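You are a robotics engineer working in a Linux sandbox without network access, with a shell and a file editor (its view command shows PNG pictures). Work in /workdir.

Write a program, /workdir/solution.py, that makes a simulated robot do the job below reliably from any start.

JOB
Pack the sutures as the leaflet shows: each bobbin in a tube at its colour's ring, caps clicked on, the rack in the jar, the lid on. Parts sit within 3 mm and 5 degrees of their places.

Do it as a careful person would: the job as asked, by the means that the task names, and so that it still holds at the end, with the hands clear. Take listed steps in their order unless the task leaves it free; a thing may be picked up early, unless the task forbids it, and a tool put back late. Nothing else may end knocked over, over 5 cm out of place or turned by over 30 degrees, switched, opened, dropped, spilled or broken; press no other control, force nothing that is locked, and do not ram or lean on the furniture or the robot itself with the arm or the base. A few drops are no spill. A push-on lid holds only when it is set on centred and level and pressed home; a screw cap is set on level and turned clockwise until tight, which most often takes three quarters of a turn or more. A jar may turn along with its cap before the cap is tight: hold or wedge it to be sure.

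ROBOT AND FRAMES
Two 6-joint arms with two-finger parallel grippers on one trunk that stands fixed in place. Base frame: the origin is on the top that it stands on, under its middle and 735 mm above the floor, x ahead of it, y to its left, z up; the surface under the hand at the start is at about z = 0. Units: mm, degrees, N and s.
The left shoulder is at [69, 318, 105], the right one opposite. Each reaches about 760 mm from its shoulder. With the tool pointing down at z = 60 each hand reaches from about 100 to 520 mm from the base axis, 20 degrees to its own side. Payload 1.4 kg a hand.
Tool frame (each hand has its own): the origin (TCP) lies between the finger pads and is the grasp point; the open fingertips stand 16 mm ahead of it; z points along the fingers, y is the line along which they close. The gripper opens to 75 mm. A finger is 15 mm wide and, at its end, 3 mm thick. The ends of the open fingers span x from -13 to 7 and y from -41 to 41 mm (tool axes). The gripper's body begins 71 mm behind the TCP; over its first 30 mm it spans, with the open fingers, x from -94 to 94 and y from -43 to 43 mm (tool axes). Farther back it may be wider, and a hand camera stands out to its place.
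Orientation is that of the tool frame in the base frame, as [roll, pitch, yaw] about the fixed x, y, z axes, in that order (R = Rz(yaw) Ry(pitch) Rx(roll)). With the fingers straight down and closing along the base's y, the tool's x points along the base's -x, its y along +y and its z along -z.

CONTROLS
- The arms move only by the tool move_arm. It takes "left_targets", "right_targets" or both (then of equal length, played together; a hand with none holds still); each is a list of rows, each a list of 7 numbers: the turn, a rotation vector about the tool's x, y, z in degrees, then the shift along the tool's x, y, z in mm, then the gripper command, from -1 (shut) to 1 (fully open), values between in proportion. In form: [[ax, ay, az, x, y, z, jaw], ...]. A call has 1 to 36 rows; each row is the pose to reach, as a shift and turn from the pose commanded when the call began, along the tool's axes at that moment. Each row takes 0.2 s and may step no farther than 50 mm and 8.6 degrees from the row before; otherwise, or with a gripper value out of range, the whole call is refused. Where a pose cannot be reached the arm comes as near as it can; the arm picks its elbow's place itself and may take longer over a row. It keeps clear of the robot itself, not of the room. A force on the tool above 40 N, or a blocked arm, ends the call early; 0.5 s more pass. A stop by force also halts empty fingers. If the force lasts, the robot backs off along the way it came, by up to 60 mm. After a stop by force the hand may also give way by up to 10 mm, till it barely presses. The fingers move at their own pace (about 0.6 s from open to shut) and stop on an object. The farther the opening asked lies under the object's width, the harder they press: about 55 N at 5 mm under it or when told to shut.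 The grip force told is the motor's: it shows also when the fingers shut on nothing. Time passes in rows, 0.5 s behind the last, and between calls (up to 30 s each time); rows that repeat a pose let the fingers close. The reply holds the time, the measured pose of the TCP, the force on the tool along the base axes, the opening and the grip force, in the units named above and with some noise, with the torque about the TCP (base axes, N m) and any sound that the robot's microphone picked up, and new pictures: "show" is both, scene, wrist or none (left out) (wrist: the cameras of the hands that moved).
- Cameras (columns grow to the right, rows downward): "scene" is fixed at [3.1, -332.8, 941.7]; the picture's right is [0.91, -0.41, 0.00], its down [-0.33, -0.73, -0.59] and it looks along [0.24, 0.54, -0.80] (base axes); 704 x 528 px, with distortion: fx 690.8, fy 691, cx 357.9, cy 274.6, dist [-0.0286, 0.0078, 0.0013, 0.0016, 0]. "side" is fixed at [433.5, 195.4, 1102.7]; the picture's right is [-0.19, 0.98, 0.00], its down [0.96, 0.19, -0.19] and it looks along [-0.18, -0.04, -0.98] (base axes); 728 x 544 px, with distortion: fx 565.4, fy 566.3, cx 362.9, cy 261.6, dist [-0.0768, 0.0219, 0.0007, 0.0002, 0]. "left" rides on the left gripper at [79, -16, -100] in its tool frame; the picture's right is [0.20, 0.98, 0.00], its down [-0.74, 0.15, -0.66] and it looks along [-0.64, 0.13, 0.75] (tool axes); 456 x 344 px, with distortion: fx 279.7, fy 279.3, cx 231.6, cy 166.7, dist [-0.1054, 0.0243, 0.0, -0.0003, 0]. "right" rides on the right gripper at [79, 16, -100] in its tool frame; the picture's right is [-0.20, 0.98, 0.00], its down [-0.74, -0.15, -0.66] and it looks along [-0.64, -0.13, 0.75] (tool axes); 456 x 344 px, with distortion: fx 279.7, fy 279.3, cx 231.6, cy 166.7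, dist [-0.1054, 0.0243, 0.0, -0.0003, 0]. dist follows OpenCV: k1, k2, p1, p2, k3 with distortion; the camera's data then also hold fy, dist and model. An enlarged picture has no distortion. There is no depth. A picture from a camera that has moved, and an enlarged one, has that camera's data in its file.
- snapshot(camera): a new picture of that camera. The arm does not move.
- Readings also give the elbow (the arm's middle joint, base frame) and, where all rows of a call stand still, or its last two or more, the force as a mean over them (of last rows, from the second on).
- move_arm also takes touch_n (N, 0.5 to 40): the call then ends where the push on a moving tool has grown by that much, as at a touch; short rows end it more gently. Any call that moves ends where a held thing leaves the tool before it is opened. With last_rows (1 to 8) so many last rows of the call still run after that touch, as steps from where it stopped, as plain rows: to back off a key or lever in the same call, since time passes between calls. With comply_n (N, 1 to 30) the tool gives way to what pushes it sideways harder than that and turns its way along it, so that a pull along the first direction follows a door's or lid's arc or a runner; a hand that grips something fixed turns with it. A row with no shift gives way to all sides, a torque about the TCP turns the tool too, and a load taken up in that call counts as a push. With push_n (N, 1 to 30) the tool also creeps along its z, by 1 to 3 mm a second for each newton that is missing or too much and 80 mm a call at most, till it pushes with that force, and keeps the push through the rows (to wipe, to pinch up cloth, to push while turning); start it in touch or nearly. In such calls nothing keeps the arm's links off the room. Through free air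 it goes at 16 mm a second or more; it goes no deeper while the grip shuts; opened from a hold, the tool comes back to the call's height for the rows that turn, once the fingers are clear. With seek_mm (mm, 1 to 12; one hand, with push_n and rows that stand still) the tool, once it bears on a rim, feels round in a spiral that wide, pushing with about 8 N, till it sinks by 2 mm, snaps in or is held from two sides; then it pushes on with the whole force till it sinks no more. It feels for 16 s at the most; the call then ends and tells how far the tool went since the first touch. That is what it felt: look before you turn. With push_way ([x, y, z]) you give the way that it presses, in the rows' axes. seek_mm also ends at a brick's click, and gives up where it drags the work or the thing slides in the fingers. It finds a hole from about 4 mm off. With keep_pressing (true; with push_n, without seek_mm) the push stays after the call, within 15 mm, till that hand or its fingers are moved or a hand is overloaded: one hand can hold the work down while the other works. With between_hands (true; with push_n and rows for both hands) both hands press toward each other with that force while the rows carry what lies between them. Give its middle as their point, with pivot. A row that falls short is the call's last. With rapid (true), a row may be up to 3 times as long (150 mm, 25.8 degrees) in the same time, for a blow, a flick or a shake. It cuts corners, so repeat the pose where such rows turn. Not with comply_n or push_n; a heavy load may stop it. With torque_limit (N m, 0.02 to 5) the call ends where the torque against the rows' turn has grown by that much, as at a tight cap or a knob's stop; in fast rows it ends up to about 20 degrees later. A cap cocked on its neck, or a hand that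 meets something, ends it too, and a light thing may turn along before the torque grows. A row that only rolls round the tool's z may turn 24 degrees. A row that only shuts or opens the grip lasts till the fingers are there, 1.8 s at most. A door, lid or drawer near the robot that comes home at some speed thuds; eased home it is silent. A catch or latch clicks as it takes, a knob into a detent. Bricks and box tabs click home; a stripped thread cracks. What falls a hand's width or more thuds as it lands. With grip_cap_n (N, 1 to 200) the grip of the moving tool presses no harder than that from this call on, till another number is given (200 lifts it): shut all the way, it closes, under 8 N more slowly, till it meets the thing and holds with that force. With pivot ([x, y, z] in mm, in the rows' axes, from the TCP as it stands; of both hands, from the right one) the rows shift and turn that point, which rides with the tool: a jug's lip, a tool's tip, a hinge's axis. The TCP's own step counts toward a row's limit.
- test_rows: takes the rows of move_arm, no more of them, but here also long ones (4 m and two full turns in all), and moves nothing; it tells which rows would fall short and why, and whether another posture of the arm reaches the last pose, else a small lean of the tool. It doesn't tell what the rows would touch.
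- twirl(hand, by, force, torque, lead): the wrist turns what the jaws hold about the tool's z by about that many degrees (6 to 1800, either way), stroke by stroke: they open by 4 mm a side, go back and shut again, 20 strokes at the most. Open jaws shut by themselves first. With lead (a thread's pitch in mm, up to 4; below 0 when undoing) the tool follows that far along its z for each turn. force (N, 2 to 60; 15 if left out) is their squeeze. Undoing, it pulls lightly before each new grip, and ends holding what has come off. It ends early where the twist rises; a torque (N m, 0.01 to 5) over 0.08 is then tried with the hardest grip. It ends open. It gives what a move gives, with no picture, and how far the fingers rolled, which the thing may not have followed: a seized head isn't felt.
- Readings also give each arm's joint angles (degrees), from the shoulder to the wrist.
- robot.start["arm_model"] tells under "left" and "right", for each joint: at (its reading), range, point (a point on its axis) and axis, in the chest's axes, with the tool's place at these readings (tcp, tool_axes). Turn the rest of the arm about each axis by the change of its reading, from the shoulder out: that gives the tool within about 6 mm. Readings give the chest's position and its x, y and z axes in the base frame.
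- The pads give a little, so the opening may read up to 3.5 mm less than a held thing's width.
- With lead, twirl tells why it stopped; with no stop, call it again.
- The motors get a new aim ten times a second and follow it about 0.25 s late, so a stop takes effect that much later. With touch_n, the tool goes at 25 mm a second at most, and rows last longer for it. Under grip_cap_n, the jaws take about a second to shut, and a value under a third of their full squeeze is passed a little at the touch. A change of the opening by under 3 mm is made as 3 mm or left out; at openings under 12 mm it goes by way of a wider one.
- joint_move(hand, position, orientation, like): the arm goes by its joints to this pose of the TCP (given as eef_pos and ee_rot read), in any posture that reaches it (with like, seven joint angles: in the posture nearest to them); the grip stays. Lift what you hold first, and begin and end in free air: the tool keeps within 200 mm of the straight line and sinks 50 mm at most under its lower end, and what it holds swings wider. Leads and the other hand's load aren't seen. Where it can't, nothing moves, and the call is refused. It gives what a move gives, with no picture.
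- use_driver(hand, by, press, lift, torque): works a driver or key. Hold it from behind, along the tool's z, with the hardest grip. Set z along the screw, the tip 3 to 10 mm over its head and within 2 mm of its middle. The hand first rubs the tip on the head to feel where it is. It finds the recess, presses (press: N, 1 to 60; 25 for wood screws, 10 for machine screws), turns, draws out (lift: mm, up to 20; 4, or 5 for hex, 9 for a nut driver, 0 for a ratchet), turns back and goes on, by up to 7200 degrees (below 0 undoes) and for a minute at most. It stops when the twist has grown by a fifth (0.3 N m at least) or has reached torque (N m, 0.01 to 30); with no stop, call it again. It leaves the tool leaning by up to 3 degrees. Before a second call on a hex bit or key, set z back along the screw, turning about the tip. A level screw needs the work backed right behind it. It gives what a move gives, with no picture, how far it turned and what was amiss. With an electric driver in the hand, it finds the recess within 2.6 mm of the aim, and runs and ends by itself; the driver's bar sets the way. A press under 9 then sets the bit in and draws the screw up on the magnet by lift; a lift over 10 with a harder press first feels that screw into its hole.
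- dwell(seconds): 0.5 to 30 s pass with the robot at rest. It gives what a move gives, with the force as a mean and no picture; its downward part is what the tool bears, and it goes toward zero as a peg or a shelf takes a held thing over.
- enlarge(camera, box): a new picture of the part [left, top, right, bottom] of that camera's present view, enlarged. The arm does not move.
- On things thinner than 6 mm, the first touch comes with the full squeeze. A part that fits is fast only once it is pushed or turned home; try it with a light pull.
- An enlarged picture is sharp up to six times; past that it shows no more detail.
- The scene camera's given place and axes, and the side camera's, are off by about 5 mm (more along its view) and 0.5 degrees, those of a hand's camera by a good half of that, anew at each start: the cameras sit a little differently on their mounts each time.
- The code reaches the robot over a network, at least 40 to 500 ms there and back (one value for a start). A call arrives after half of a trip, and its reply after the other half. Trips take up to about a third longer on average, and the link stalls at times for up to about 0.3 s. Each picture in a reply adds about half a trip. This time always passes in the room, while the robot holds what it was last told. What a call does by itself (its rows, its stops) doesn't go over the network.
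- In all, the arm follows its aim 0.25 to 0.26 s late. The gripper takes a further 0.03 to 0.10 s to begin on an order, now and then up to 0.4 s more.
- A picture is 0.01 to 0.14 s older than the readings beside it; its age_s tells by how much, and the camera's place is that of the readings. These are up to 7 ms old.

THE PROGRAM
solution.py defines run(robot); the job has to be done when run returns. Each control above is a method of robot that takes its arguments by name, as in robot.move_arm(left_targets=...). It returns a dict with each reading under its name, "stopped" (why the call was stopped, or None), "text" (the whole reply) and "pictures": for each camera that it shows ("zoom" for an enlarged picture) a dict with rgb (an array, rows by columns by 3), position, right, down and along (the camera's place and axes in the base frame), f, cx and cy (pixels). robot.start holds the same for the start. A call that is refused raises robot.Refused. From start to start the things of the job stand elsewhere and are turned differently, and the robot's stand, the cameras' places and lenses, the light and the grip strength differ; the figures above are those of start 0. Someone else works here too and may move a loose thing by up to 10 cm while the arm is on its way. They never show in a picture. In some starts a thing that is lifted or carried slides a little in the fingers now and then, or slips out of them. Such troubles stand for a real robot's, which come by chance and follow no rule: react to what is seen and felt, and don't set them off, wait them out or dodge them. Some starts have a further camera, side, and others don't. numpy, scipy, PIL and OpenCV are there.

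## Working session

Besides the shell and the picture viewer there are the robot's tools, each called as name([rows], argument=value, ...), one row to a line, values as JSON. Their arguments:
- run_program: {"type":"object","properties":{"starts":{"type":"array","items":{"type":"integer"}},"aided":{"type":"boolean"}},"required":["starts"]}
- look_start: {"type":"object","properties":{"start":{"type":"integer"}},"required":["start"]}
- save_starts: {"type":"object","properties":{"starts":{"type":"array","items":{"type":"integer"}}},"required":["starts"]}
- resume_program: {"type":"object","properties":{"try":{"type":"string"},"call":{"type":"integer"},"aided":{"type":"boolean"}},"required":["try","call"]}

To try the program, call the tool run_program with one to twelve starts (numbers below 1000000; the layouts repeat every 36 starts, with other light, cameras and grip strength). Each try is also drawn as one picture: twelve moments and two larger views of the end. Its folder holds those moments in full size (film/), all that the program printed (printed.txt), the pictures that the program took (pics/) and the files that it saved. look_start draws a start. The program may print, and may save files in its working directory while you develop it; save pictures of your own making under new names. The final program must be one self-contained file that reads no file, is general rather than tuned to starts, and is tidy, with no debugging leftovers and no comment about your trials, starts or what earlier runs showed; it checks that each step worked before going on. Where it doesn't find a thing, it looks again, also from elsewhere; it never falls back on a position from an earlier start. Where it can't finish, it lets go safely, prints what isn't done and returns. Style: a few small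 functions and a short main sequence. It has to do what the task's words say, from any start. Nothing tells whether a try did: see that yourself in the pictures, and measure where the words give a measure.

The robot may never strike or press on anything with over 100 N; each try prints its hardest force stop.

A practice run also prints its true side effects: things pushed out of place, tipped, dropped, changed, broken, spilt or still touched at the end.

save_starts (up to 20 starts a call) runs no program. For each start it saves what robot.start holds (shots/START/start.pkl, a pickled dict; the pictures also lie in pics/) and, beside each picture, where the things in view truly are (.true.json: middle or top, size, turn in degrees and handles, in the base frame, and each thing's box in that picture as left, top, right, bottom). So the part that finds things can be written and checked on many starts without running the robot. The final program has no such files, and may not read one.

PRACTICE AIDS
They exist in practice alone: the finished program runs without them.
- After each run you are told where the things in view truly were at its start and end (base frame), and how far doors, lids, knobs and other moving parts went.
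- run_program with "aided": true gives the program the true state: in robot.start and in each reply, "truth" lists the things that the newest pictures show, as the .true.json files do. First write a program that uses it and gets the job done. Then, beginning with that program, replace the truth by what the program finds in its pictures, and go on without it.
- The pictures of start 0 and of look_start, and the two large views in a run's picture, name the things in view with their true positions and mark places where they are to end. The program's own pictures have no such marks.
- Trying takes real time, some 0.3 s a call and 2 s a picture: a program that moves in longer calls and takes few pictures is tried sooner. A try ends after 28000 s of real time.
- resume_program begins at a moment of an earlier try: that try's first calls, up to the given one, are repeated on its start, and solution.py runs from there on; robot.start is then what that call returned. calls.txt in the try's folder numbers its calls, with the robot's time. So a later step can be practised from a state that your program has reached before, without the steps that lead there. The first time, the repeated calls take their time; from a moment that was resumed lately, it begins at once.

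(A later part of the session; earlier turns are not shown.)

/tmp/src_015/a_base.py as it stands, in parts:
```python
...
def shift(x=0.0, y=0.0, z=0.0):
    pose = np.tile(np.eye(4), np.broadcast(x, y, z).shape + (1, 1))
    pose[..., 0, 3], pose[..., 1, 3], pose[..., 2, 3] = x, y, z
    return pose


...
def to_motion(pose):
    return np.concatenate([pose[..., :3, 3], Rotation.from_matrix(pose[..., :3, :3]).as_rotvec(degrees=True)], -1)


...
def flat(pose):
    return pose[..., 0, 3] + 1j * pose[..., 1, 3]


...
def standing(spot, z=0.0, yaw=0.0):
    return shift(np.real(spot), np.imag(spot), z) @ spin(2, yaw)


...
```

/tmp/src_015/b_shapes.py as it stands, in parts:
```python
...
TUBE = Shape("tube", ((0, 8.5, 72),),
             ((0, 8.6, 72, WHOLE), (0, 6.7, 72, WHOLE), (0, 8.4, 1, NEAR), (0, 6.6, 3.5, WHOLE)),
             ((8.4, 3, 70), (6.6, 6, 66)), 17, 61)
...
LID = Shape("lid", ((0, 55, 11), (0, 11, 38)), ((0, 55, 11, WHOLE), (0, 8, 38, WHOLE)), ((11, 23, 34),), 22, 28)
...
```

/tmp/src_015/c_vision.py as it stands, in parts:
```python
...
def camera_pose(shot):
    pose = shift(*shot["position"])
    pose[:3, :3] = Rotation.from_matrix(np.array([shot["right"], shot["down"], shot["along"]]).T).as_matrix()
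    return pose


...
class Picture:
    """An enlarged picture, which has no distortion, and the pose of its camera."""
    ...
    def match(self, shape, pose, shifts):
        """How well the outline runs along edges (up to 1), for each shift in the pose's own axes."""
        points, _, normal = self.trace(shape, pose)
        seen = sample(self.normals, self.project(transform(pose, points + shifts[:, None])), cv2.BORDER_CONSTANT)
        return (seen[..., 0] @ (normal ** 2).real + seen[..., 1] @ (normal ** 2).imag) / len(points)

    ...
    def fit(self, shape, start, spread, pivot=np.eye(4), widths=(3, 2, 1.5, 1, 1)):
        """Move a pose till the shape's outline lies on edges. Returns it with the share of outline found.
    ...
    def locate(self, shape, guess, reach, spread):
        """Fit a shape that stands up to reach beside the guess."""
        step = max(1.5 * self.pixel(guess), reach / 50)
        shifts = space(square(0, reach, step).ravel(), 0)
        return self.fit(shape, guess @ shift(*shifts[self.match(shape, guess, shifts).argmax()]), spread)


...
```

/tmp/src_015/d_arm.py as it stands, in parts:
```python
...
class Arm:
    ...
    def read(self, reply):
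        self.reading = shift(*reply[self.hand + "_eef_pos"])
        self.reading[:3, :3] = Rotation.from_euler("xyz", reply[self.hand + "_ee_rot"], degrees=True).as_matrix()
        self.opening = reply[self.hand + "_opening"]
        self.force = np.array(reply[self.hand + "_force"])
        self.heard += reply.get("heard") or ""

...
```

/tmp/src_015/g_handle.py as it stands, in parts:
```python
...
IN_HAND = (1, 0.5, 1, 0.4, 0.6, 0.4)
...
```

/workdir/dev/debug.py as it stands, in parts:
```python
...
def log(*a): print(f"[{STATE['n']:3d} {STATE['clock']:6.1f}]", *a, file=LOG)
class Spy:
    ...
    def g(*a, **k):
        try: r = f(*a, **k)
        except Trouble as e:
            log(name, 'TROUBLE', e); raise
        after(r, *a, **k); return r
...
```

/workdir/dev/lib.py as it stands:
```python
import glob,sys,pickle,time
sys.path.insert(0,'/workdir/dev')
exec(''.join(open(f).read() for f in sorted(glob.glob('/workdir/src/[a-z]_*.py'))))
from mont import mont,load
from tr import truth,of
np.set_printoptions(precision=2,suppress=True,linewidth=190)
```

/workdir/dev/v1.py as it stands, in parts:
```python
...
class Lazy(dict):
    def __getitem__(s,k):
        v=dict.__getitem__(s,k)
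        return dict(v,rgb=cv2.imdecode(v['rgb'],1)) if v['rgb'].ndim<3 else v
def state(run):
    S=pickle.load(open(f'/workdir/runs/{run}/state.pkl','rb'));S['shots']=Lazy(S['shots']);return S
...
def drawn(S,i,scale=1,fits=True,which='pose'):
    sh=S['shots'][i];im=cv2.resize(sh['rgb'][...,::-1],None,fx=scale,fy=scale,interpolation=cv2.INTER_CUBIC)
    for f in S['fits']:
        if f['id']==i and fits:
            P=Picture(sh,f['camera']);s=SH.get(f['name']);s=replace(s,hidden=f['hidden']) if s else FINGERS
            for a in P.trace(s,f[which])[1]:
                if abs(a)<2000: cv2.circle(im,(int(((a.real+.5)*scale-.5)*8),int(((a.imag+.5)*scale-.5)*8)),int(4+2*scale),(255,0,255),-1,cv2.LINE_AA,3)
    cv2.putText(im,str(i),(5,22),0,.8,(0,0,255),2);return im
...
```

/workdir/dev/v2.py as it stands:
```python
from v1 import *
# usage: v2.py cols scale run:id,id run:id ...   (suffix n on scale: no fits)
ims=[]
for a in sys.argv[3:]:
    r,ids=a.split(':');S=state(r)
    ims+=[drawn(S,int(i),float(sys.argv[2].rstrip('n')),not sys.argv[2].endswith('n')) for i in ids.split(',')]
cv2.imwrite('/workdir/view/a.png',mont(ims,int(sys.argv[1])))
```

View /workdir/view/a.png

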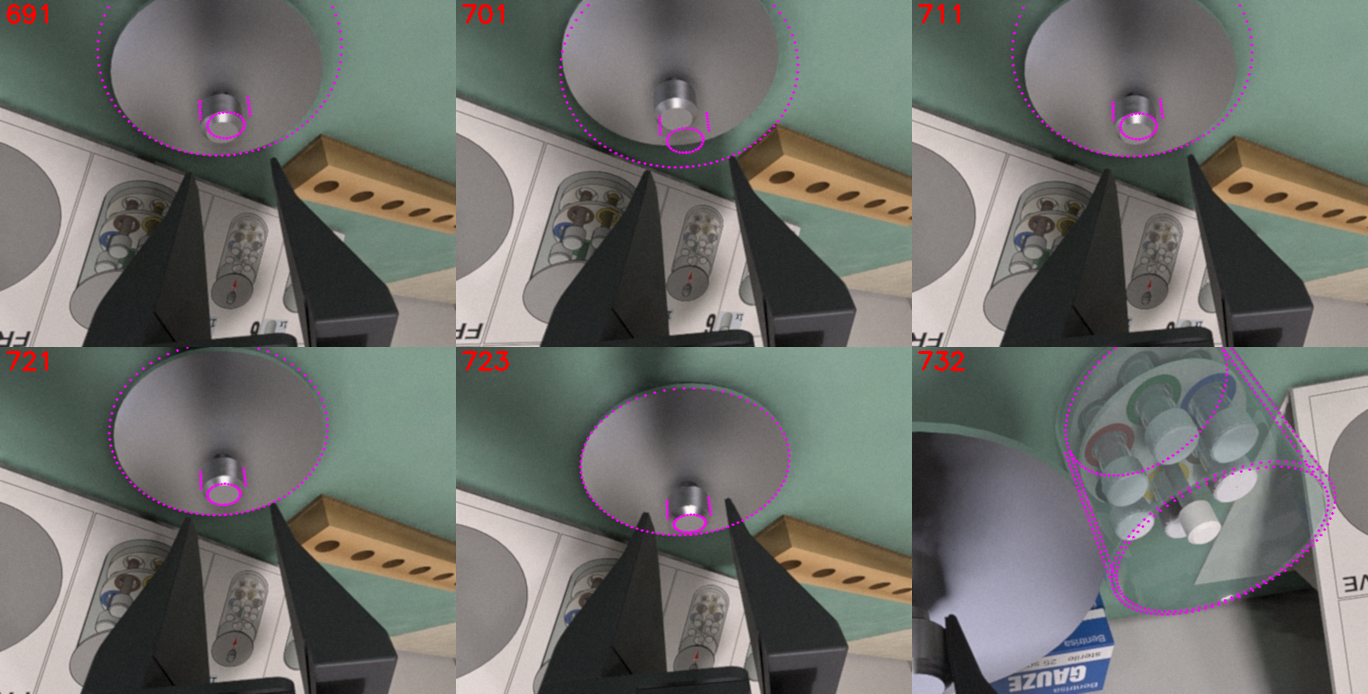

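```bash
cd /workdir/dev; cat > u4.py <<'E'
from v1 import *
S=state('015_start9')
for i in (691,701,711,721,723,727):
    f=[f for f in S['fits'] if f['id']==i][0];P=Picture(S['shots'][i],f['camera'])
    best=None
    for z in range(-24,13,4):
        p,s=P.locate(LID,standing(379+111j,z),30,(4,4,4,2,2,1))
        if not best or s>best[1]: best=p,s
    p,s=P.fit(LID,best[0],(6,6,6,3,3,1))
    raw=camera_pose(S['shots'][i])
    print(i,round(s,2),p[:3,3].round(1),np.degrees(p[:2,2]).round(1),'cam',f['camera'][:3,3].round(1),'raw',raw[:3,3].round(1),'corr',to_motion(inv(raw)@f['camera']).round(1),'age',S['shots'][i].get('age_s'))
E
python u4.py; grep -E "errors" ../runs/015_start9/log.txt | cut -c1-150 | tail -20
```

```text
691 0.85 [379.3 105.5 -11.7] [1.1 1.5] cam [288.4  31.1 133.8] raw [281.5  40.1 133.1] corr [-11.2   1.6  -1.2   3.6  -1.6  -2.1] age 0.029
701 0.87 [373.9 102.  -16.5] [1.8 2.4] cam [289.2  34.1 132.8] raw [282.2  43.1 131.9] corr [-11.2   1.8  -1.3   3.6  -1.6  -2.1] age 0.033
711 0.86 [379.5 106.7 -10.4] [1.  1.4] cam [289.4  35.3 132.5] raw [282.4  44.4 131.7] corr [-11.3   1.7  -1.3   3.6  -1.6  -2.1] age 0.043
721 0.87 [383.1 110.4  -5.3] [0.4 0.5] cam [289.7  32.4 132.1] raw [282.8  41.5 131.4] corr [-11.2   1.6  -1.2   3.6  -1.6  -2.1] age 0.049
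723 0.86 [385.9 113.3  -0.5] [-0.  -0.1] cam [291.2  30.  119.8] raw [284.3  39.1 119. ] corr [-11.2   1.7  -1.3   3.6  -1.6  -2.1] age 0.036
727 0.83 [385.8 113.7  -0.9] [-0.3 -0.3] cam [297.2  35.7 104.2] raw [290.3  44.9 103.5] corr [-11.3   1.6  -1.3   3.7  -1.6  -2.1] age 0.024
[ 11   22.4]  errors 1 rack [206.11 200.86] worst 1.1 offsets [ 0.    0.26  0.1   3.27  1.6  -0.45]
[ 13   30.9]  errors 2 rack [205.39 201.39] worst 1.2 offsets [0.   0.25 0.05 3.53 1.81 0.06]
[ 16   43.0]  errors 3 rack [205.36 201.27] worst 1.2 offsets [ 0.01  0.24 -0.02  3.61  1.72  0.54]
[ 18   50.5]  errors 4 rack [205.07 201.42] worst 1.2 offsets [-0.02  0.31  0.01  3.52  1.91  0.3 ]
[ 20   55.5]  errors 5 rack [205.3  201.38] worst 1.5 offsets [-0.01  0.2  -0.03  3.59  1.79  0.41]
[ 22   59.8]  errors 6 rack [205.25 201.36] worst 1.5 offsets [-0.01  0.18 -0.05  3.62  1.78  0.52]
[ 24   67.0]  errors 7 rack [205.12 201.51] worst 1.6 offsets [-0.02  0.15 -0.12  3.68  1.78  0.38]
[ 26   71.0]  errors 8 rack [205.11 201.39] worst 1.7 offsets [-0.02  0.13 -0.07  3.64  1.82  0.48]
[ 98  309.7]  errors 1 rack [213.51 210.73] worst 1.1 offsets [-0.    0.54  0.19  3.33  1.37 -0.63]
[100  315.4]  errors 2 rack [213.78 207.04] worst 1.5 offsets [-0.02  0.76 -0.49  4.06  1.07  0.18]
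[102  321.1]  errors 3 rack [213.11 206.84] worst 1.9 offsets [-0.02  0.67 -0.27  4.21  1.27 -0.62]
[104  325.4]  errors 4 rack [213.04 206.5 ] worst 2.0 offsets [-0.03  0.64 -0.11  4.04  1.23 -0.53]
[106  329.2]  errors 5 rack [213.05 206.48] worst 2.4 offsets [-0.03  0.62 -0.07  4.03  1.26 -0.55]
[108  333.0]  errors 6 rack [212.97 206.7 ] worst 2.1 offsets [-0.02  0.77 -0.17  3.98  1.2  -0.47]
[110  337.2]  errors 7 rack [212.76 206.54] worst 2.3 offsets [-0.03  0.75 -0.2   4.03  1.17 -0.49]
[112  340.8]  errors 8 rack [212.49 206.94] worst 2.3 offsets [-0.03  0.79 -0.22  3.96  1.17 -0.49]
```

```bash
cd /workdir; ls runs/015_start9/ runs/015_start9/film | head -40; sed -n '686,726p' runs/015_start9/calls.txt | cut -c1-220
```

```text
runs/015_start9/:
calls.txt
film
film.png
log.txt
pics
printed.txt
solution.py
state.pkl

runs/015_start9/film:
00_0s.png
01_31s.png
02_84s.png
03_105s.png
04_135s.png
05_296s.png
06_373s.png
07_524s.png
08_645s.png
09_797s.png
10_1090s.png
11_1155s.png
686 1012.6 s enlarge
687 1012.8 s enlarge
688 1015.2 s move_arm
689 1015.2 s enlarge
690 1019.7 s move_arm
691 1019.8 s enlarge
692 1023.7 s move_arm
693 1028.7 s move_arm
694 1034.0 s move_arm
695 1034.2 s enlarge
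696 1036.7 s move_arm
697 1041.1 s move_arm
698 1045.7 s move_arm
699 1045.8 s enlarge
700 1050.3 s move_arm
701 1050.4 s enlarge
702 1054.2 s move_arm
703 1059.2 s move_arm
704 1064.4 s move_arm
705 1064.5 s enlarge
706 1067.0 s move_arm
707 1071.4 s move_arm
708 1076.2 s move_arm
709 1076.3 s enlarge
710 1080.8 s move_arm
711 1080.9 s enlarge
712 1084.7 s move_arm
713 1089.7 s move_arm
714 1095.0 s move_arm
715 1095.1 s enlarge
716 1097.6 s move_arm
717 1102.0 s move_arm
718 1106.6 s move_arm
719 1106.7 s enlarge
720 1111.2 s move_arm
721 1111.3 s enlarge
722 1112.5 s move_arm
723 1112.6 s enlarge
724 1113.9 s move_arm
725 1114.9 s move_arm
726 1115.8 s move_arm
```

View /workdir/runs/015_start9/film.png

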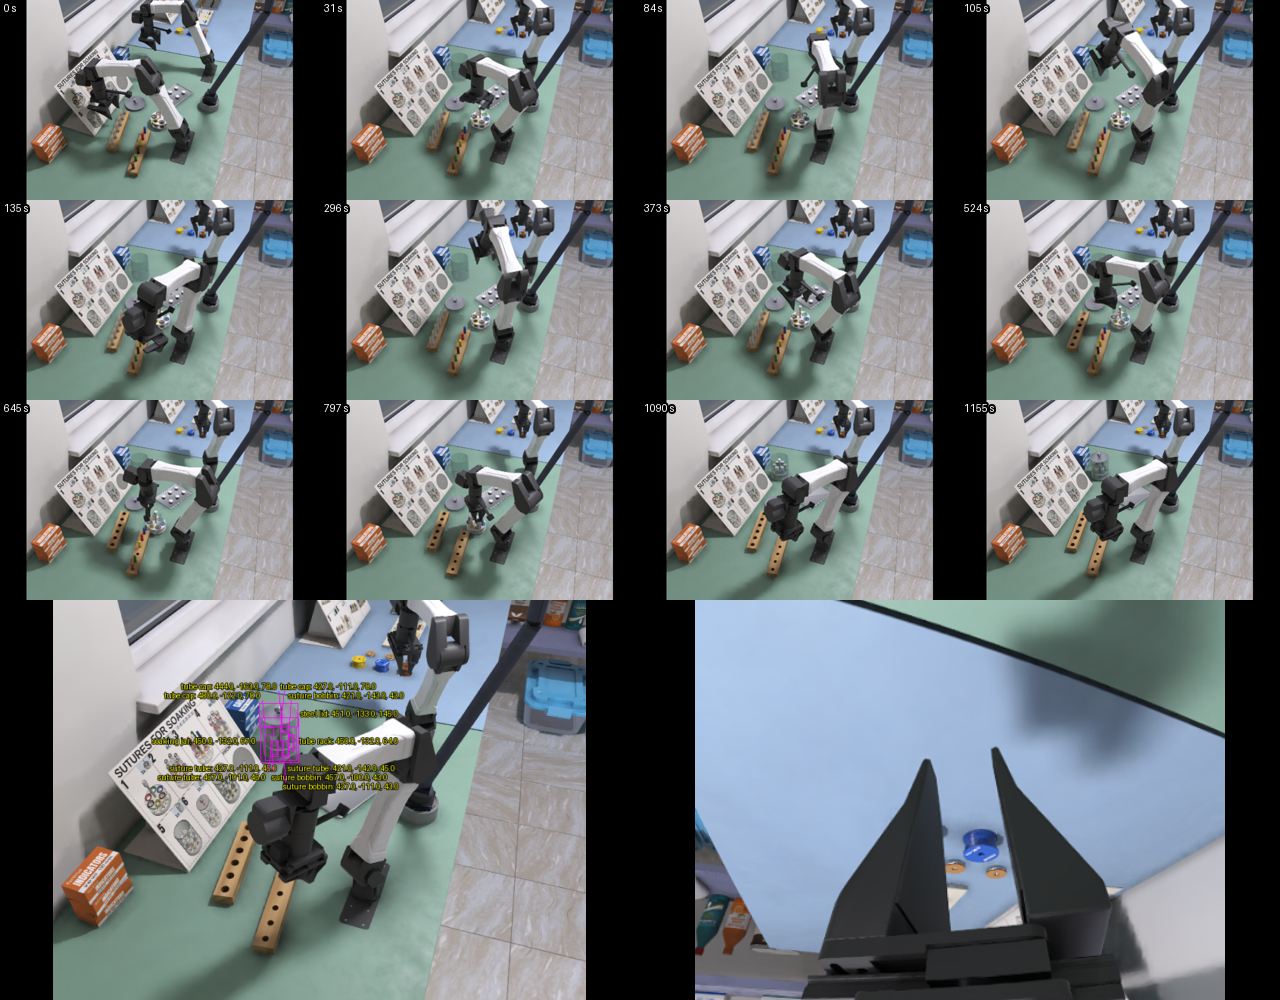

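```bash
cd /workdir/dev;  python v2.py 2 1.5 015_start0:650,655 015_start27:717 015_start10:666
```

```text
(no output)
```

View /workdir/view/a.png

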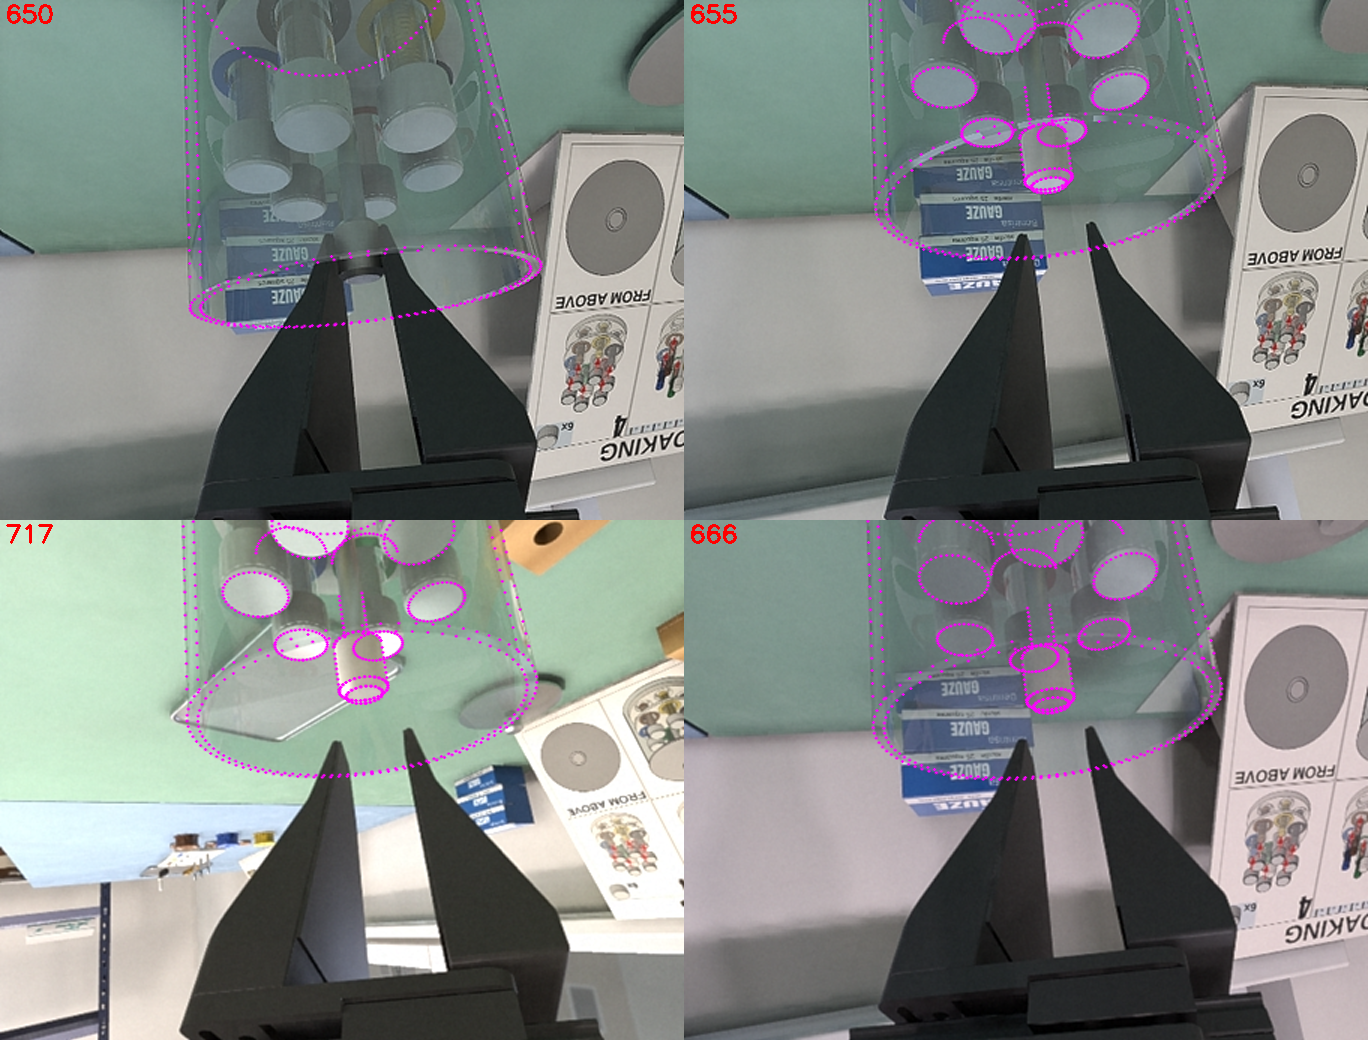

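```bash
cd /workdir/dev; cat > u5.py <<'E'
# rack-in-jar offset estimators against truth
from v1 import *
cases=[]
for run in sys.argv[1:]:
    S=state(run);F=S['fits']
    for k,(a,b) in enumerate(zip(F,F[1:])):
        if a['name']=='full rack' and b['name']=='jar' and a['pose'][2,3]<16 and abs(flat(a['pose'])-flat(b['pose']))<8 and b['id']-a['id']<2:
            T=S['shots'][b['id']]['truth'];g=lambda n:np.array([t['centre'] for t in T if t['name']==n])
            if not len(g('tube rack')) or not len(g('soaking jar')): continue
            cases.append(dict(run=run,a=a,b=b,pa=S['shots'][a['id']],pb=S['shots'][b['id']],rack=g('tube rack')[0],jar=g('soaking jar')[0],held=tuple(a['spread'])==IN_HAND))
pickle.dump(cases,open('/tmp/cases.pkl','wb'))
for c in cases:
    a,b=c['a'],c['b'];u=flat(b['pose'])-flat(b['camera']);u/=abs(u);t=complex(*(c['rack']-c['jar'])[:2])
    at=lambda f,z:flat(f['pose']@shift(z=z-f['pose'][2,3]))
    e=lambda z:(at(a,z)-at(b,z)-t)/u
    print(c['run'][4:],a['id'],'held' if c['held'] else 'free',f'true {t/u:.1f} err foot {e(5):.1f} top {e(120):.1f}', 'leans',f"{np.degrees(complex(*a['pose'][:2,2]).real)+1j*np.degrees(a['pose'][1,2]):.1f}",'z',a['pose'][2,3].round(1)-(c['rack'][2]-59),b['pose'][2,3].round(1))
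E
python u5.py 015_start{0,3,8,9,10,14,26,27}
```

```text
start0 649 held true 2.2+0.5j err foot -2.5-0.1j top -2.4-0.4j leans -0.2-0.1j z 0.1999999999999993 0.1
start0 654 free true 3.1+0.3j err foot -4.1-0.1j top -1.8+0.1j leans 0.6+0.4j z 0.5 -0.0
start3 656 held true 1.4+1.7j err foot -1.9-0.9j top -0.4-0.9j leans 0.5+0.4j z 0.9000000000000004 0.6
start3 661 free true 2.6+2.5j err foot -3.3-1.1j top -1.5-0.5j leans 0.4+0.8j z 0.9000000000000004 0.5
start8 610 held true 1.6+2.7j err foot -0.0-0.5j top 0.5-1.0j leans 0.1-0.2j z 0.5 0.6
start8 615 held true 0.2+1.0j err foot 0.4-0.6j top 0.1-0.7j leans -0.2+0.1j z 0.5999999999999996 0.5
start8 620 free true -0.6+2.2j err foot -0.7-0.2j top -0.4-0.1j leans 0.4+0.3j z 0.5 -0.6
start9 678 held true -1.6+2.3j err foot -0.8-1.1j top 1.9-1.0j leans 1.1+0.3j z 0.3000000000000007 0.7
start9 681 held true -0.8+1.2j err foot -1.3-0.6j top 2.3-0.3j leans 1.6+0.5j z 0.5999999999999996 0.7
start9 686 free true -0.8+1.2j err foot -1.0-1.0j top 0.5-0.8j leans 0.1+0.2j z 0.40000000000000036 0.3
start10 652 held true 1.4+1.8j err foot 1.1+0.2j top 0.9+0.1j leans -0.2-0.2j z 1.0999999999999996 0.9
start10 657 held true 1.4+1.8j err foot 0.9+0.3j top 0.5-0.0j leans -0.3-0.2j z 0.5 0.9
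start10 660 held true 2.4+1.6j err foot -0.9+0.4j top -1.5+0.1j leans -0.5-0.3j z 0.9000000000000004 1.0
start10 665 free true 3.3+1.4j err foot -3.7-0.1j top -1.8-0.3j leans 0.4+0.2j z 1.7999999999999998 1.1
start14 777 held true -0.1+1.4j err foot -5.3-0.9j top -0.4+0.1j leans 1.4+1.7j z 0.7000000000000002 0.2
start14 782 held true 1.5-1.4j err foot -1.2-0.2j top -2.3+0.3j leans -0.6-0.5j z 0.3000000000000007 0.4
start14 787 free true 2.1+0.8j err foot -1.3-0.1j top 0.7-0.4j leans 0.6+0.2j z 0.20000000000000018 0.4
start26 645 held true 1.4+1.8j err foot -1.9-0.7j top -1.0-0.5j leans 0.0+0.1j z 1.8000000000000007 1.1
start26 649 held true 1.2+0.8j err foot -1.1-0.4j top -0.4-0.0j leans -0.1+0.2j z 1.6999999999999993 1.2
start26 654 free true 2.0-0.4j err foot -1.6-0.3j top -0.1-0.3j leans 0.4+0.1j z 0.7999999999999998 0.6
start27 704 held true 0.0+0.0j err foot -4.4+1.9j top -4.2+1.1j leans -0.2-0.2j z 0.0 -0.3
start27 708 held true 2.2-1.7j err foot 1.5+0.0j top 0.9-0.3j leans 0.0+0.1j z -1.1999999999999993 -0.1
start27 711 held true -1.1+0.9j err foot 1.6+0.0j top 1.1-0.5j leans -0.0+0.0j z -0.40000000000000036 0.1
start27 716 free true -2.1+0.7j err foot -1.7-1.0j top -0.4+0.1j leans 1.1+0.5j z -0.5 -1.1
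start27 751 held true 0.9+1.1j err foot -3.4+1.3j top -2.8+0.6j leans -0.0-0.2j z -0.09999999999999964 -0.2
start27 754 held true 2.1-0.7j err foot 2.5+0.3j top 1.3-0.6j leans -0.3-0.1j z -0.5999999999999996 0.0
start27 758 held true -1.1+0.9j err foot 1.4+0.3j top 1.2-0.4j leans 0.0-0.1j z -1.3000000000000007 -0.0
start27 763 free true -1.1+0.8j err foot -1.8-0.5j top -0.6-0.5j leans 1.0+0.3j z -0.20000000000000018 -1.1
start27 793 held true 1.0+0.1j err foot -3.9+1.4j top -2.9+0.5j leans -0.0-0.4j z -0.09999999999999964 0.1
start27 796 held true 2.0+0.3j err foot 1.6-0.2j top 0.6-1.1j leans -0.0+0.0j z -1.9000000000000004 -0.7
start27 799 held true -0.1+1.0j err foot 0.9-0.5j top 0.4-1.0j leans -0.2-0.1j z -0.8000000000000007 0.6
start27 804 free true -1.3+1.8j err foot -2.2-1.0j top -0.9-0.5j leans 1.1+0.3j z 0.0 -0.9
start27 834 held true 1.0+0.1j err foot 0.0+0.2j top 0.1-0.3j leans 0.1-0.0j z 0.40000000000000036 0.5
start27 839 free true 0.8+1.1j err foot -1.6-0.9j top -0.4-0.0j leans 0.9+0.5j z -0.5 -1.1
```

```bash
cd /workdir/dev; cat > u6.py <<'E'
from v1 import *
ims=[]
for run in sys.argv[1:]:
    S=state(run);F=[f for f in S['fits'] if f['name']=='tube' and tuple(f['spread'])==IN_HAND]
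    ids=list(dict.fromkeys(f['id'] for f in F));print(run,[(f['id'],round(f['share'],2)) for f in F][:26])
E
python u6.py 015_start{3,9,26,27}; python v2.py 3 1.0n 015_start9:281,283,287 015_start27:130,132,136 2>&1 | tail -1
```

```text
015_start3 [(147, np.float64(0.54)), (147, np.float64(0.54)), (149, np.float64(0.62)), (153, np.float64(0.61)), (174, np.float64(0.54)), (174, np.float64(0.53)), (176, np.float64(0.51)), (176, np.float64(0.5)), (180, np.float64(0.55)), (180, np.float64(0.54)), (198, np.float64(0.6)), (200, np.float64(0.48)), (200, np.float64(0.47)), (205, np.float64(0.53)), (205, np.float64(0.5)), (228, np.float64(0.49)), (228, np.float64(0.47)), (230, np.float64(0.53)), (230, np.float64(0.53)), (233, np.float64(0.54)), (233, np.float64(0.54)), (257, np.float64(0.54)), (257, np.float64(0.54)), (259, np.float64(0.61)), (263, np.float64(0.58)), (263, np.float64(0.58))]
015_start9 [(147, np.float64(0.65)), (149, np.float64(0.64)), (152, np.float64(0.63)), (173, np.float64(0.64)), (175, np.float64(0.6)), (180, np.float64(0.65)), (183, np.float64(0.66)), (202, np.float64(0.66)), (204, np.float64(0.67)), (208, np.float64(0.65)), (211, np.float64(0.65)), (214, np.float64(0.64)), (229, np.float64(0.79)), (231, np.float64(0.66)), (234, np.float64(0.64)), (237, np.float64(0.66)), (252, np.float64(0.67)), (254, np.float64(0.65)), (257, np.float64(0.68)), (281, np.float64(0.45)), (281, np.float64(0.52)), (283, np.float64(0.38)), (283, np.float64(0.44)), (287, np.float64(0.34)), (287, np.float64(0.47)), (292, np.float64(0.28))]
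015_start26 [(133, np.float64(0.64)), (135, np.float64(0.57)), (135, np.float64(0.57)), (138, np.float64(0.61)), (141, np.float64(0.6)), (157, np.float64(0.6)), (159, np.float64(0.54)), (159, np.float64(0.54)), (162, np.float64(0.58)), (162, np.float64(0.58)), (179, np.float64(0.58)), (181, np.float64(0.52)), (181, np.float64(0.52)), (185, np.float64(0.51)), (185, np.float64(0.51)), (188, np.float64(0.5)), (188, np.float64(0.5)), (191, np.float64(0.5)), (191, np.float64(0.5)), (210, np.float64(0.66)), (212, np.float64(0.61)), (215, np.float64(0.65)), (232, np.float64(0.69)), (234, np.float64(0.65)), (239, np.float64(0.6)), (242, np.float64(0.67))]
015_start27 [(125, np.float64(0.61)), (127, np.float64(0.65)), (130, np.float64(0.62)), (135, np.float64(0.63)), (150, np.float64(0.67)), (152, np.float64(0.58)), (155, np.float64(0.63)), (176, np.float64(0.67)), (178, np.float64(0.51)), (178, np.float64(0.51)), (182, np.float64(0.51)), (182, np.float64(0.52)), (185, np.float64(0.49)), (185, np.float64(0.49)), (188, np.float64(0.5)), (188, np.float64(0.5)), (206, np.float64(0.72)), (208, np.float64(0.57)), (208, np.float64(0.57)), (211, np.float64(0.6)), (214, np.float64(0.6)), (217, np.float64(0.59)), (238, np.float64(0.63)), (240, np.float64(0.59)), (243, np.float64(0.61)), (246, np.float64(0.64))]
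KeyError: 132
```

```bash
cd /workdir/dev; cat > u7.py <<'E'
from v1 import *
ims=[]
for a in sys.argv[1:]:
    r,ids=a.split(':');S=state(r)
    for i in map(int,ids.split(',')):
        im=drawn(S,i,2,False)[:,300:700];im2=drawn(S,i,2,True)[:,300:700]
        g=im.astype(np.float32);g=np.clip((g-cv2.GaussianBlur(g,(0,0),12))*4+128,0,255).astype(np.uint8)
        ims+=[g,im2]
cv2.imwrite('/workdir/view/a.png',np.hstack(ims))
E
python u7.py 015_start9:281 015_start3:228
```

```text
(no output)
```

View /workdir/view/a.png

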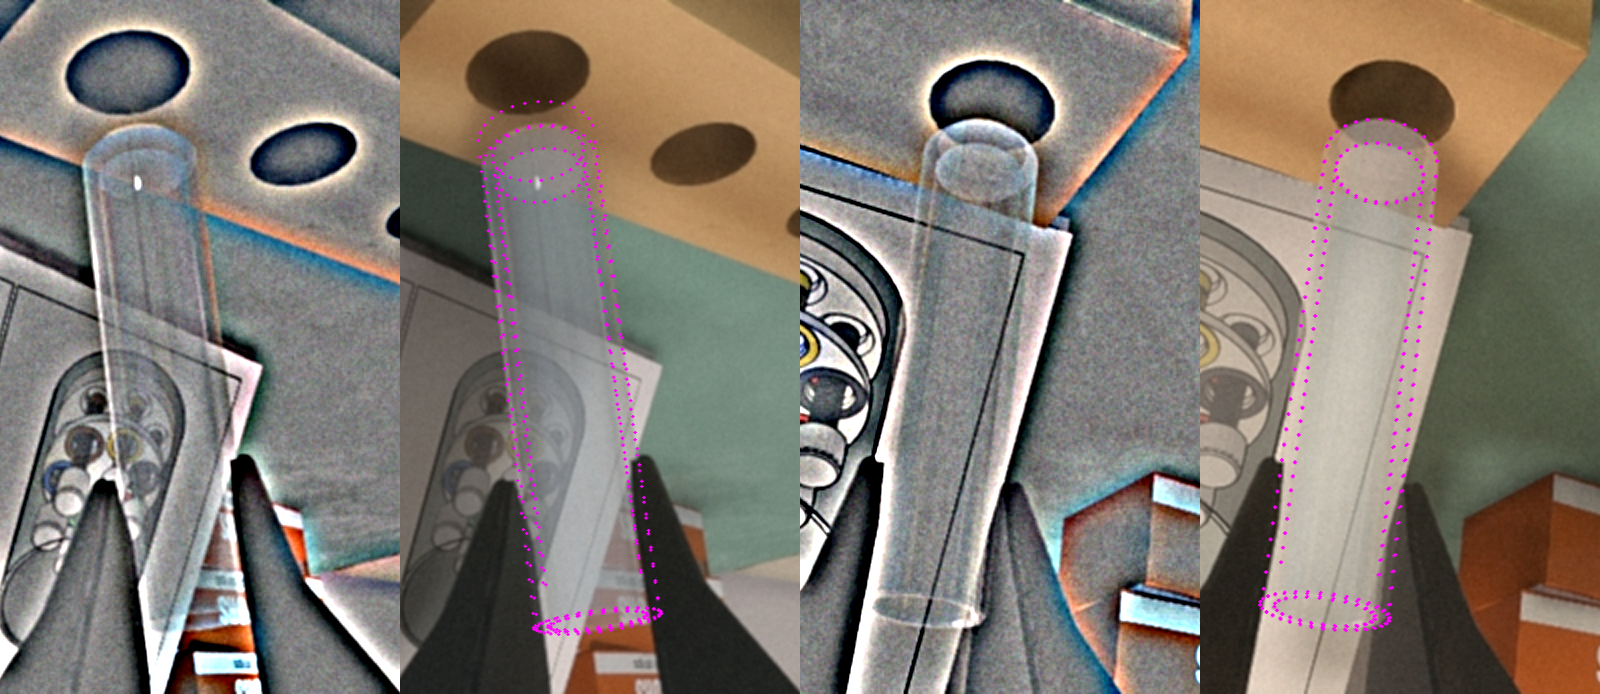

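```bash
cd /workdir/dev; awk '/^\[26[3-9] /' ../runs/015_start9/log.txt | cut -c1-170; python v2.py 2 1.5 015_start9:267,271,275,278
```

```text
[263  530.8]  fit rack pic263 share 0.84 at[204.4 203.3   0.1] lean[-0.1  0. ] moved[ 0.2 -0.2  0.1 -0.  -0.1  0. ] TRUTH-fit[ 0.6 -1.4 -0.1] tilt 0
[263  530.8]  fit tube pic263 share 0.73 at[235.  204.4   4.1] lean[-0.  0.] moved[-0.   0.1 -0.  -0.1  0.   0. ] TRUTH-fit[ 1.1 -1.4 -0.1] tilt 0
[263  530.8] COSTS [0.74]
[263  530.8] MOVE right tube to ring cost 0.74 tilt 40 az 60 90 drop 0
[264  534.5]    l 14rows last[ -8.35  38.18 -75.88  -0.43] pos[210.5 231.2 182. ] F[-0.6  0.3 -0.6] open 21.8 gf 0.2  
[265  538.7]    l 18rows last[144.78 166.47 -38.67  -0.43] pos[145.  445.7 183.3] F[0.6 1.5 1. ] open 21.8 gf 0.0  
[266  545.8]    r 30rows last[463.22 536.5  -54.2   -0.17] pos[377.3 222.3 114.2] F[2.9 5.1 1.5] open 30.9 gf 0.1  
[267  545.8]  fit block of tubes pic267 share 0.83 at[382.5 323.8   0.3] lean[-0.1 -0.3] moved[-0.3  0.8  0.8 -0.2 -0.3  0.3] 
[267  545.8]  fit tube pic267 share 0.61 at[398.2 224.4   5. ] lean[-0.3 -0.3] moved[-0.1  0.1  0.2 -0.1 -0.  -0. ] TRUTH-fit[-6.1 -3.2  0. ] tilt 0
[268  547.0]    r  2rows last[ 1.24 -3.29  9.67 -0.17] pos[383.1 227.2 107.3] F[-0.5 -0.3  0.3] open 30.9 gf 0.1  
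[269  547.0]  fit block of tubes pic269 share 0.84 at[384.2 323.2   0.2] lean[-0.1 -0.3] moved[ 0.5 -0.9  0.  -0.1 -0.3 -0.1] 
[269  547.0]  fit tube pic269 share 0.59 at[399.3 223.2   4.9] lean[-0.3 -0.3] moved[-0.  -0.1  0.2 -0.1  0.1 -0. ] TRUTH-fit[-7.1 -2.1  0.1] tilt 0
```

View /workdir/view/a.png

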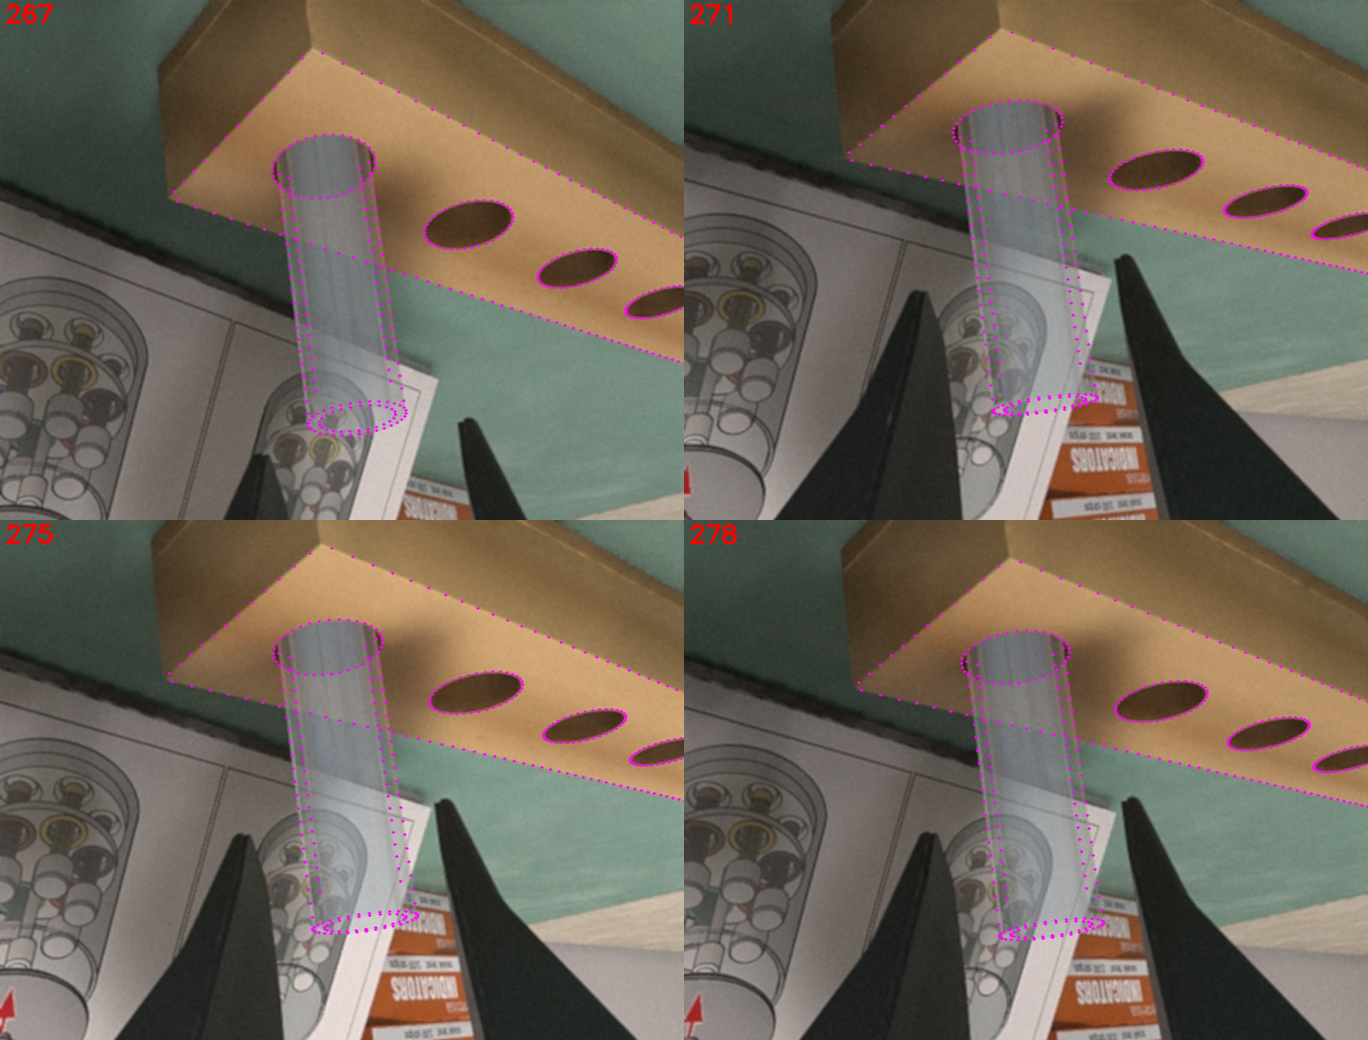

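```bash
cd /workdir/dev; cat > u8.py <<'E'
from v1 import *
import re
for run in sys.argv[1:]:
    S=state(run);sh=S['shots'];L=open(f'/workdir/runs/{run}/log.txt').read()
    pos={int(m[1]):(m[2],int(m[3]),np.array(m[4].split(),float)) for m in re.finditer(r'\[ *(\d+) +[\d.]+\]    ([lr]) +(\d+)rows last\[[^\]]*\] pos\[([^\]]*)\]',L)}
    D={'l':[],'r':[]};E=[]
    for i in sh:
        if i-1 in pos and i>20:
            s=dict.__getitem__(sh,i);h,n,p=pos[i-1];cam=camera_pose(s)
            # tool position from the camera: nominal mount
            side=1 if h=='l' else -1
            R=np.array([[.2*side,.98,0],[-.74,.15*side,-.66],[-.64,.13*side,.75]]).T
            D[h].append((n,*(inv(cam)@np.r_[p,1])[:3]))
        if i-1 in sh: E.append(norm(np.subtract(dict.__getitem__(sh,i)['position'],dict.__getitem__(sh,i-1)['position'])))
    out=f'{run} between two pictures {np.percentile(E,[50,90,98]).round(2)}'
    for h in D:
        if len(D[h])>5:
            d=np.array(D[h]);e=norm(d[:,1:]-np.median(d[:,1:],0),axis=1)
            out+=f' | {h} short {np.percentile(e[d[:,0]<=3],[50,90,100]).round(1)} long {np.percentile(e[d[:,0]>3],[50,90,100]).round(1)}'
    print(out)
E
python u8.py 015_start{0,3,8,9,10,14,26,27}; for s in 0 9 14 27; do sed -n '300,304p' ../runs/015_start$s/calls.txt | tr '\n' ';'; echo; done
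```

```text
015_start0 between two pictures [0.  0.1 0.1] | l short [0.3 0.4 0.7] long [0.3 0.5 0.6] | r short [0.3 0.5 0.6] long [0.3 0.5 2. ]
015_start3 between two pictures [0.   0.1  0.15] | l short [0.3 0.5 0.6] long [0.3 0.4 0.9] | r short [0.3 0.5 0.5] long [0.4 0.5 0.6]
015_start8 between two pictures [0.   0.1  0.23] | l short [0.3 0.4 0.5] long [0.3 0.5 0.7] | r short [0.3 0.6 0.7] long [0.3 0.6 0.6]
015_start9 between two pictures [0.   0.1  0.23] | l short [0.3 0.5 0.8] long [0.3 0.5 0.8] | r short [0.4 0.6 1.8] long [0.4 0.7 4.5]
015_start10 between two pictures [0.  0.1 0.1] | l short [0.3 0.5 1. ] long [0.3 0.6 0.8] | r short [0.5 0.6 0.7] long [0.4 0.7 0.8]
015_start14 between two pictures [0.   0.1  0.13] | r short [0.4 0.7 1.1] long [0.4 0.7 1.2]
015_start26 between two pictures [0.   0.1  0.51] | r short [0.3 0.6 1.4] long [0.4 0.6 1. ]
015_start27 between two pictures [0.   0.1  0.16] | r short [0.3 0.6 0.9] long [0.3 0.7 1.1]
300 639.4 s enlarge;301 640.6 s move_arm;302 640.8 s enlarge;303 642.3 s move_arm;304 642.5 s enlarge;
300 575.4 s move_arm;301 576.4 s move_arm;302 576.5 s enlarge;303 576.8 s enlarge;304 577.9 s move_arm;
300 690.0 s enlarge;301 692.3 s move_arm;302 694.3 s move_arm;303 695.5 s move_arm;304 697.4 s move_arm;
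300 529.7 s enlarge;301 530.8 s move_arm;302 530.8 s enlarge;303 531.0 s enlarge;304 532.6 s move_arm;
```

```bash
cd /workdir/dev; cat > u9.py <<'E'
from v1 import *
import re
run=sys.argv[1];S=state(run);sh=S['shots'];L=open(f'/workdir/runs/{run}/log.txt').read()
pos={int(m[1]):(m[2],int(m[3]),np.array(m[4].split(),float)) for m in re.finditer(r'\[ *(\d+) +[\d.]+\]    ([lr]) +(\d+)rows last\[[^\]]*\] pos\[([^\]]*)\]',L)}
D={i:(inv(camera_pose(dict.__getitem__(sh,i)))@np.r_[pos[i-1][2],1])[:3] for i in sh if i-1 in pos and pos[i-1][0]=='r' and i>20}
m=np.median(list(D.values()),0)
print([(i,float(norm(d-m).round(1))) for i,d in D.items() if norm(d-m)>.75])
# candidates in the in-hand pictures, all relative to the camera
F={}
for f in S['fits']: F.setdefault(f['id'],[]).append(f)
pre=inv(F[278][1]['camera'])@F[278][1]['pose'];a,b=[inv(f['camera'])@f['pose'] for f in F[281]];st=inv(F[281][0]['camera'])@F[281][0]['start']
u=st[:3,:3].T@(-st[:3,3]);print('camera dir in tube frame',(u/norm(u)).round(2))
for n,p in (('pre',pre),('start',st),('first',a),('wide',b)):
    out=[]
    for i in (281,283,287):
        P=Picture(sh[i],np.eye(4));q,s=P.fit(TUBE,p,(.01,)*6,widths=(1,));out.append((round(s,2),round(float(P.match(TUBE,p,np.zeros((1,3)))[0]),2)))
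    print(n,to_motion(inv(st)@p).round(1),np.array(out).tolist())
E
python u9.py 015_start9
```

```text
[(267, 1.9), (271, 1.8), (314, 0.8), (701, 4.5), (741, 0.8)]
camera dir in tube frame [-0.57  0.6   0.56]
pre [ 0.5  1.5 -0.4  0.2  0.1  0.3] [[0.31, 0.19], [0.25, 0.12], [0.21, 0.07]]
start [-0.  0.  0. -0. -0.  0.] [[0.26, 0.14], [0.23, 0.11], [0.22, 0.06]]
first [-0.2  1.7  1.5  0.6  0.1 -0. ] [[0.45, 0.4], [0.35, 0.25], [0.29, 0.21]]
wide [ 4.1 -2.7  1.2 -1.1 -1.4  0. ] [[0.52, 0.47], [0.37, 0.3], [0.34, 0.26]]
```

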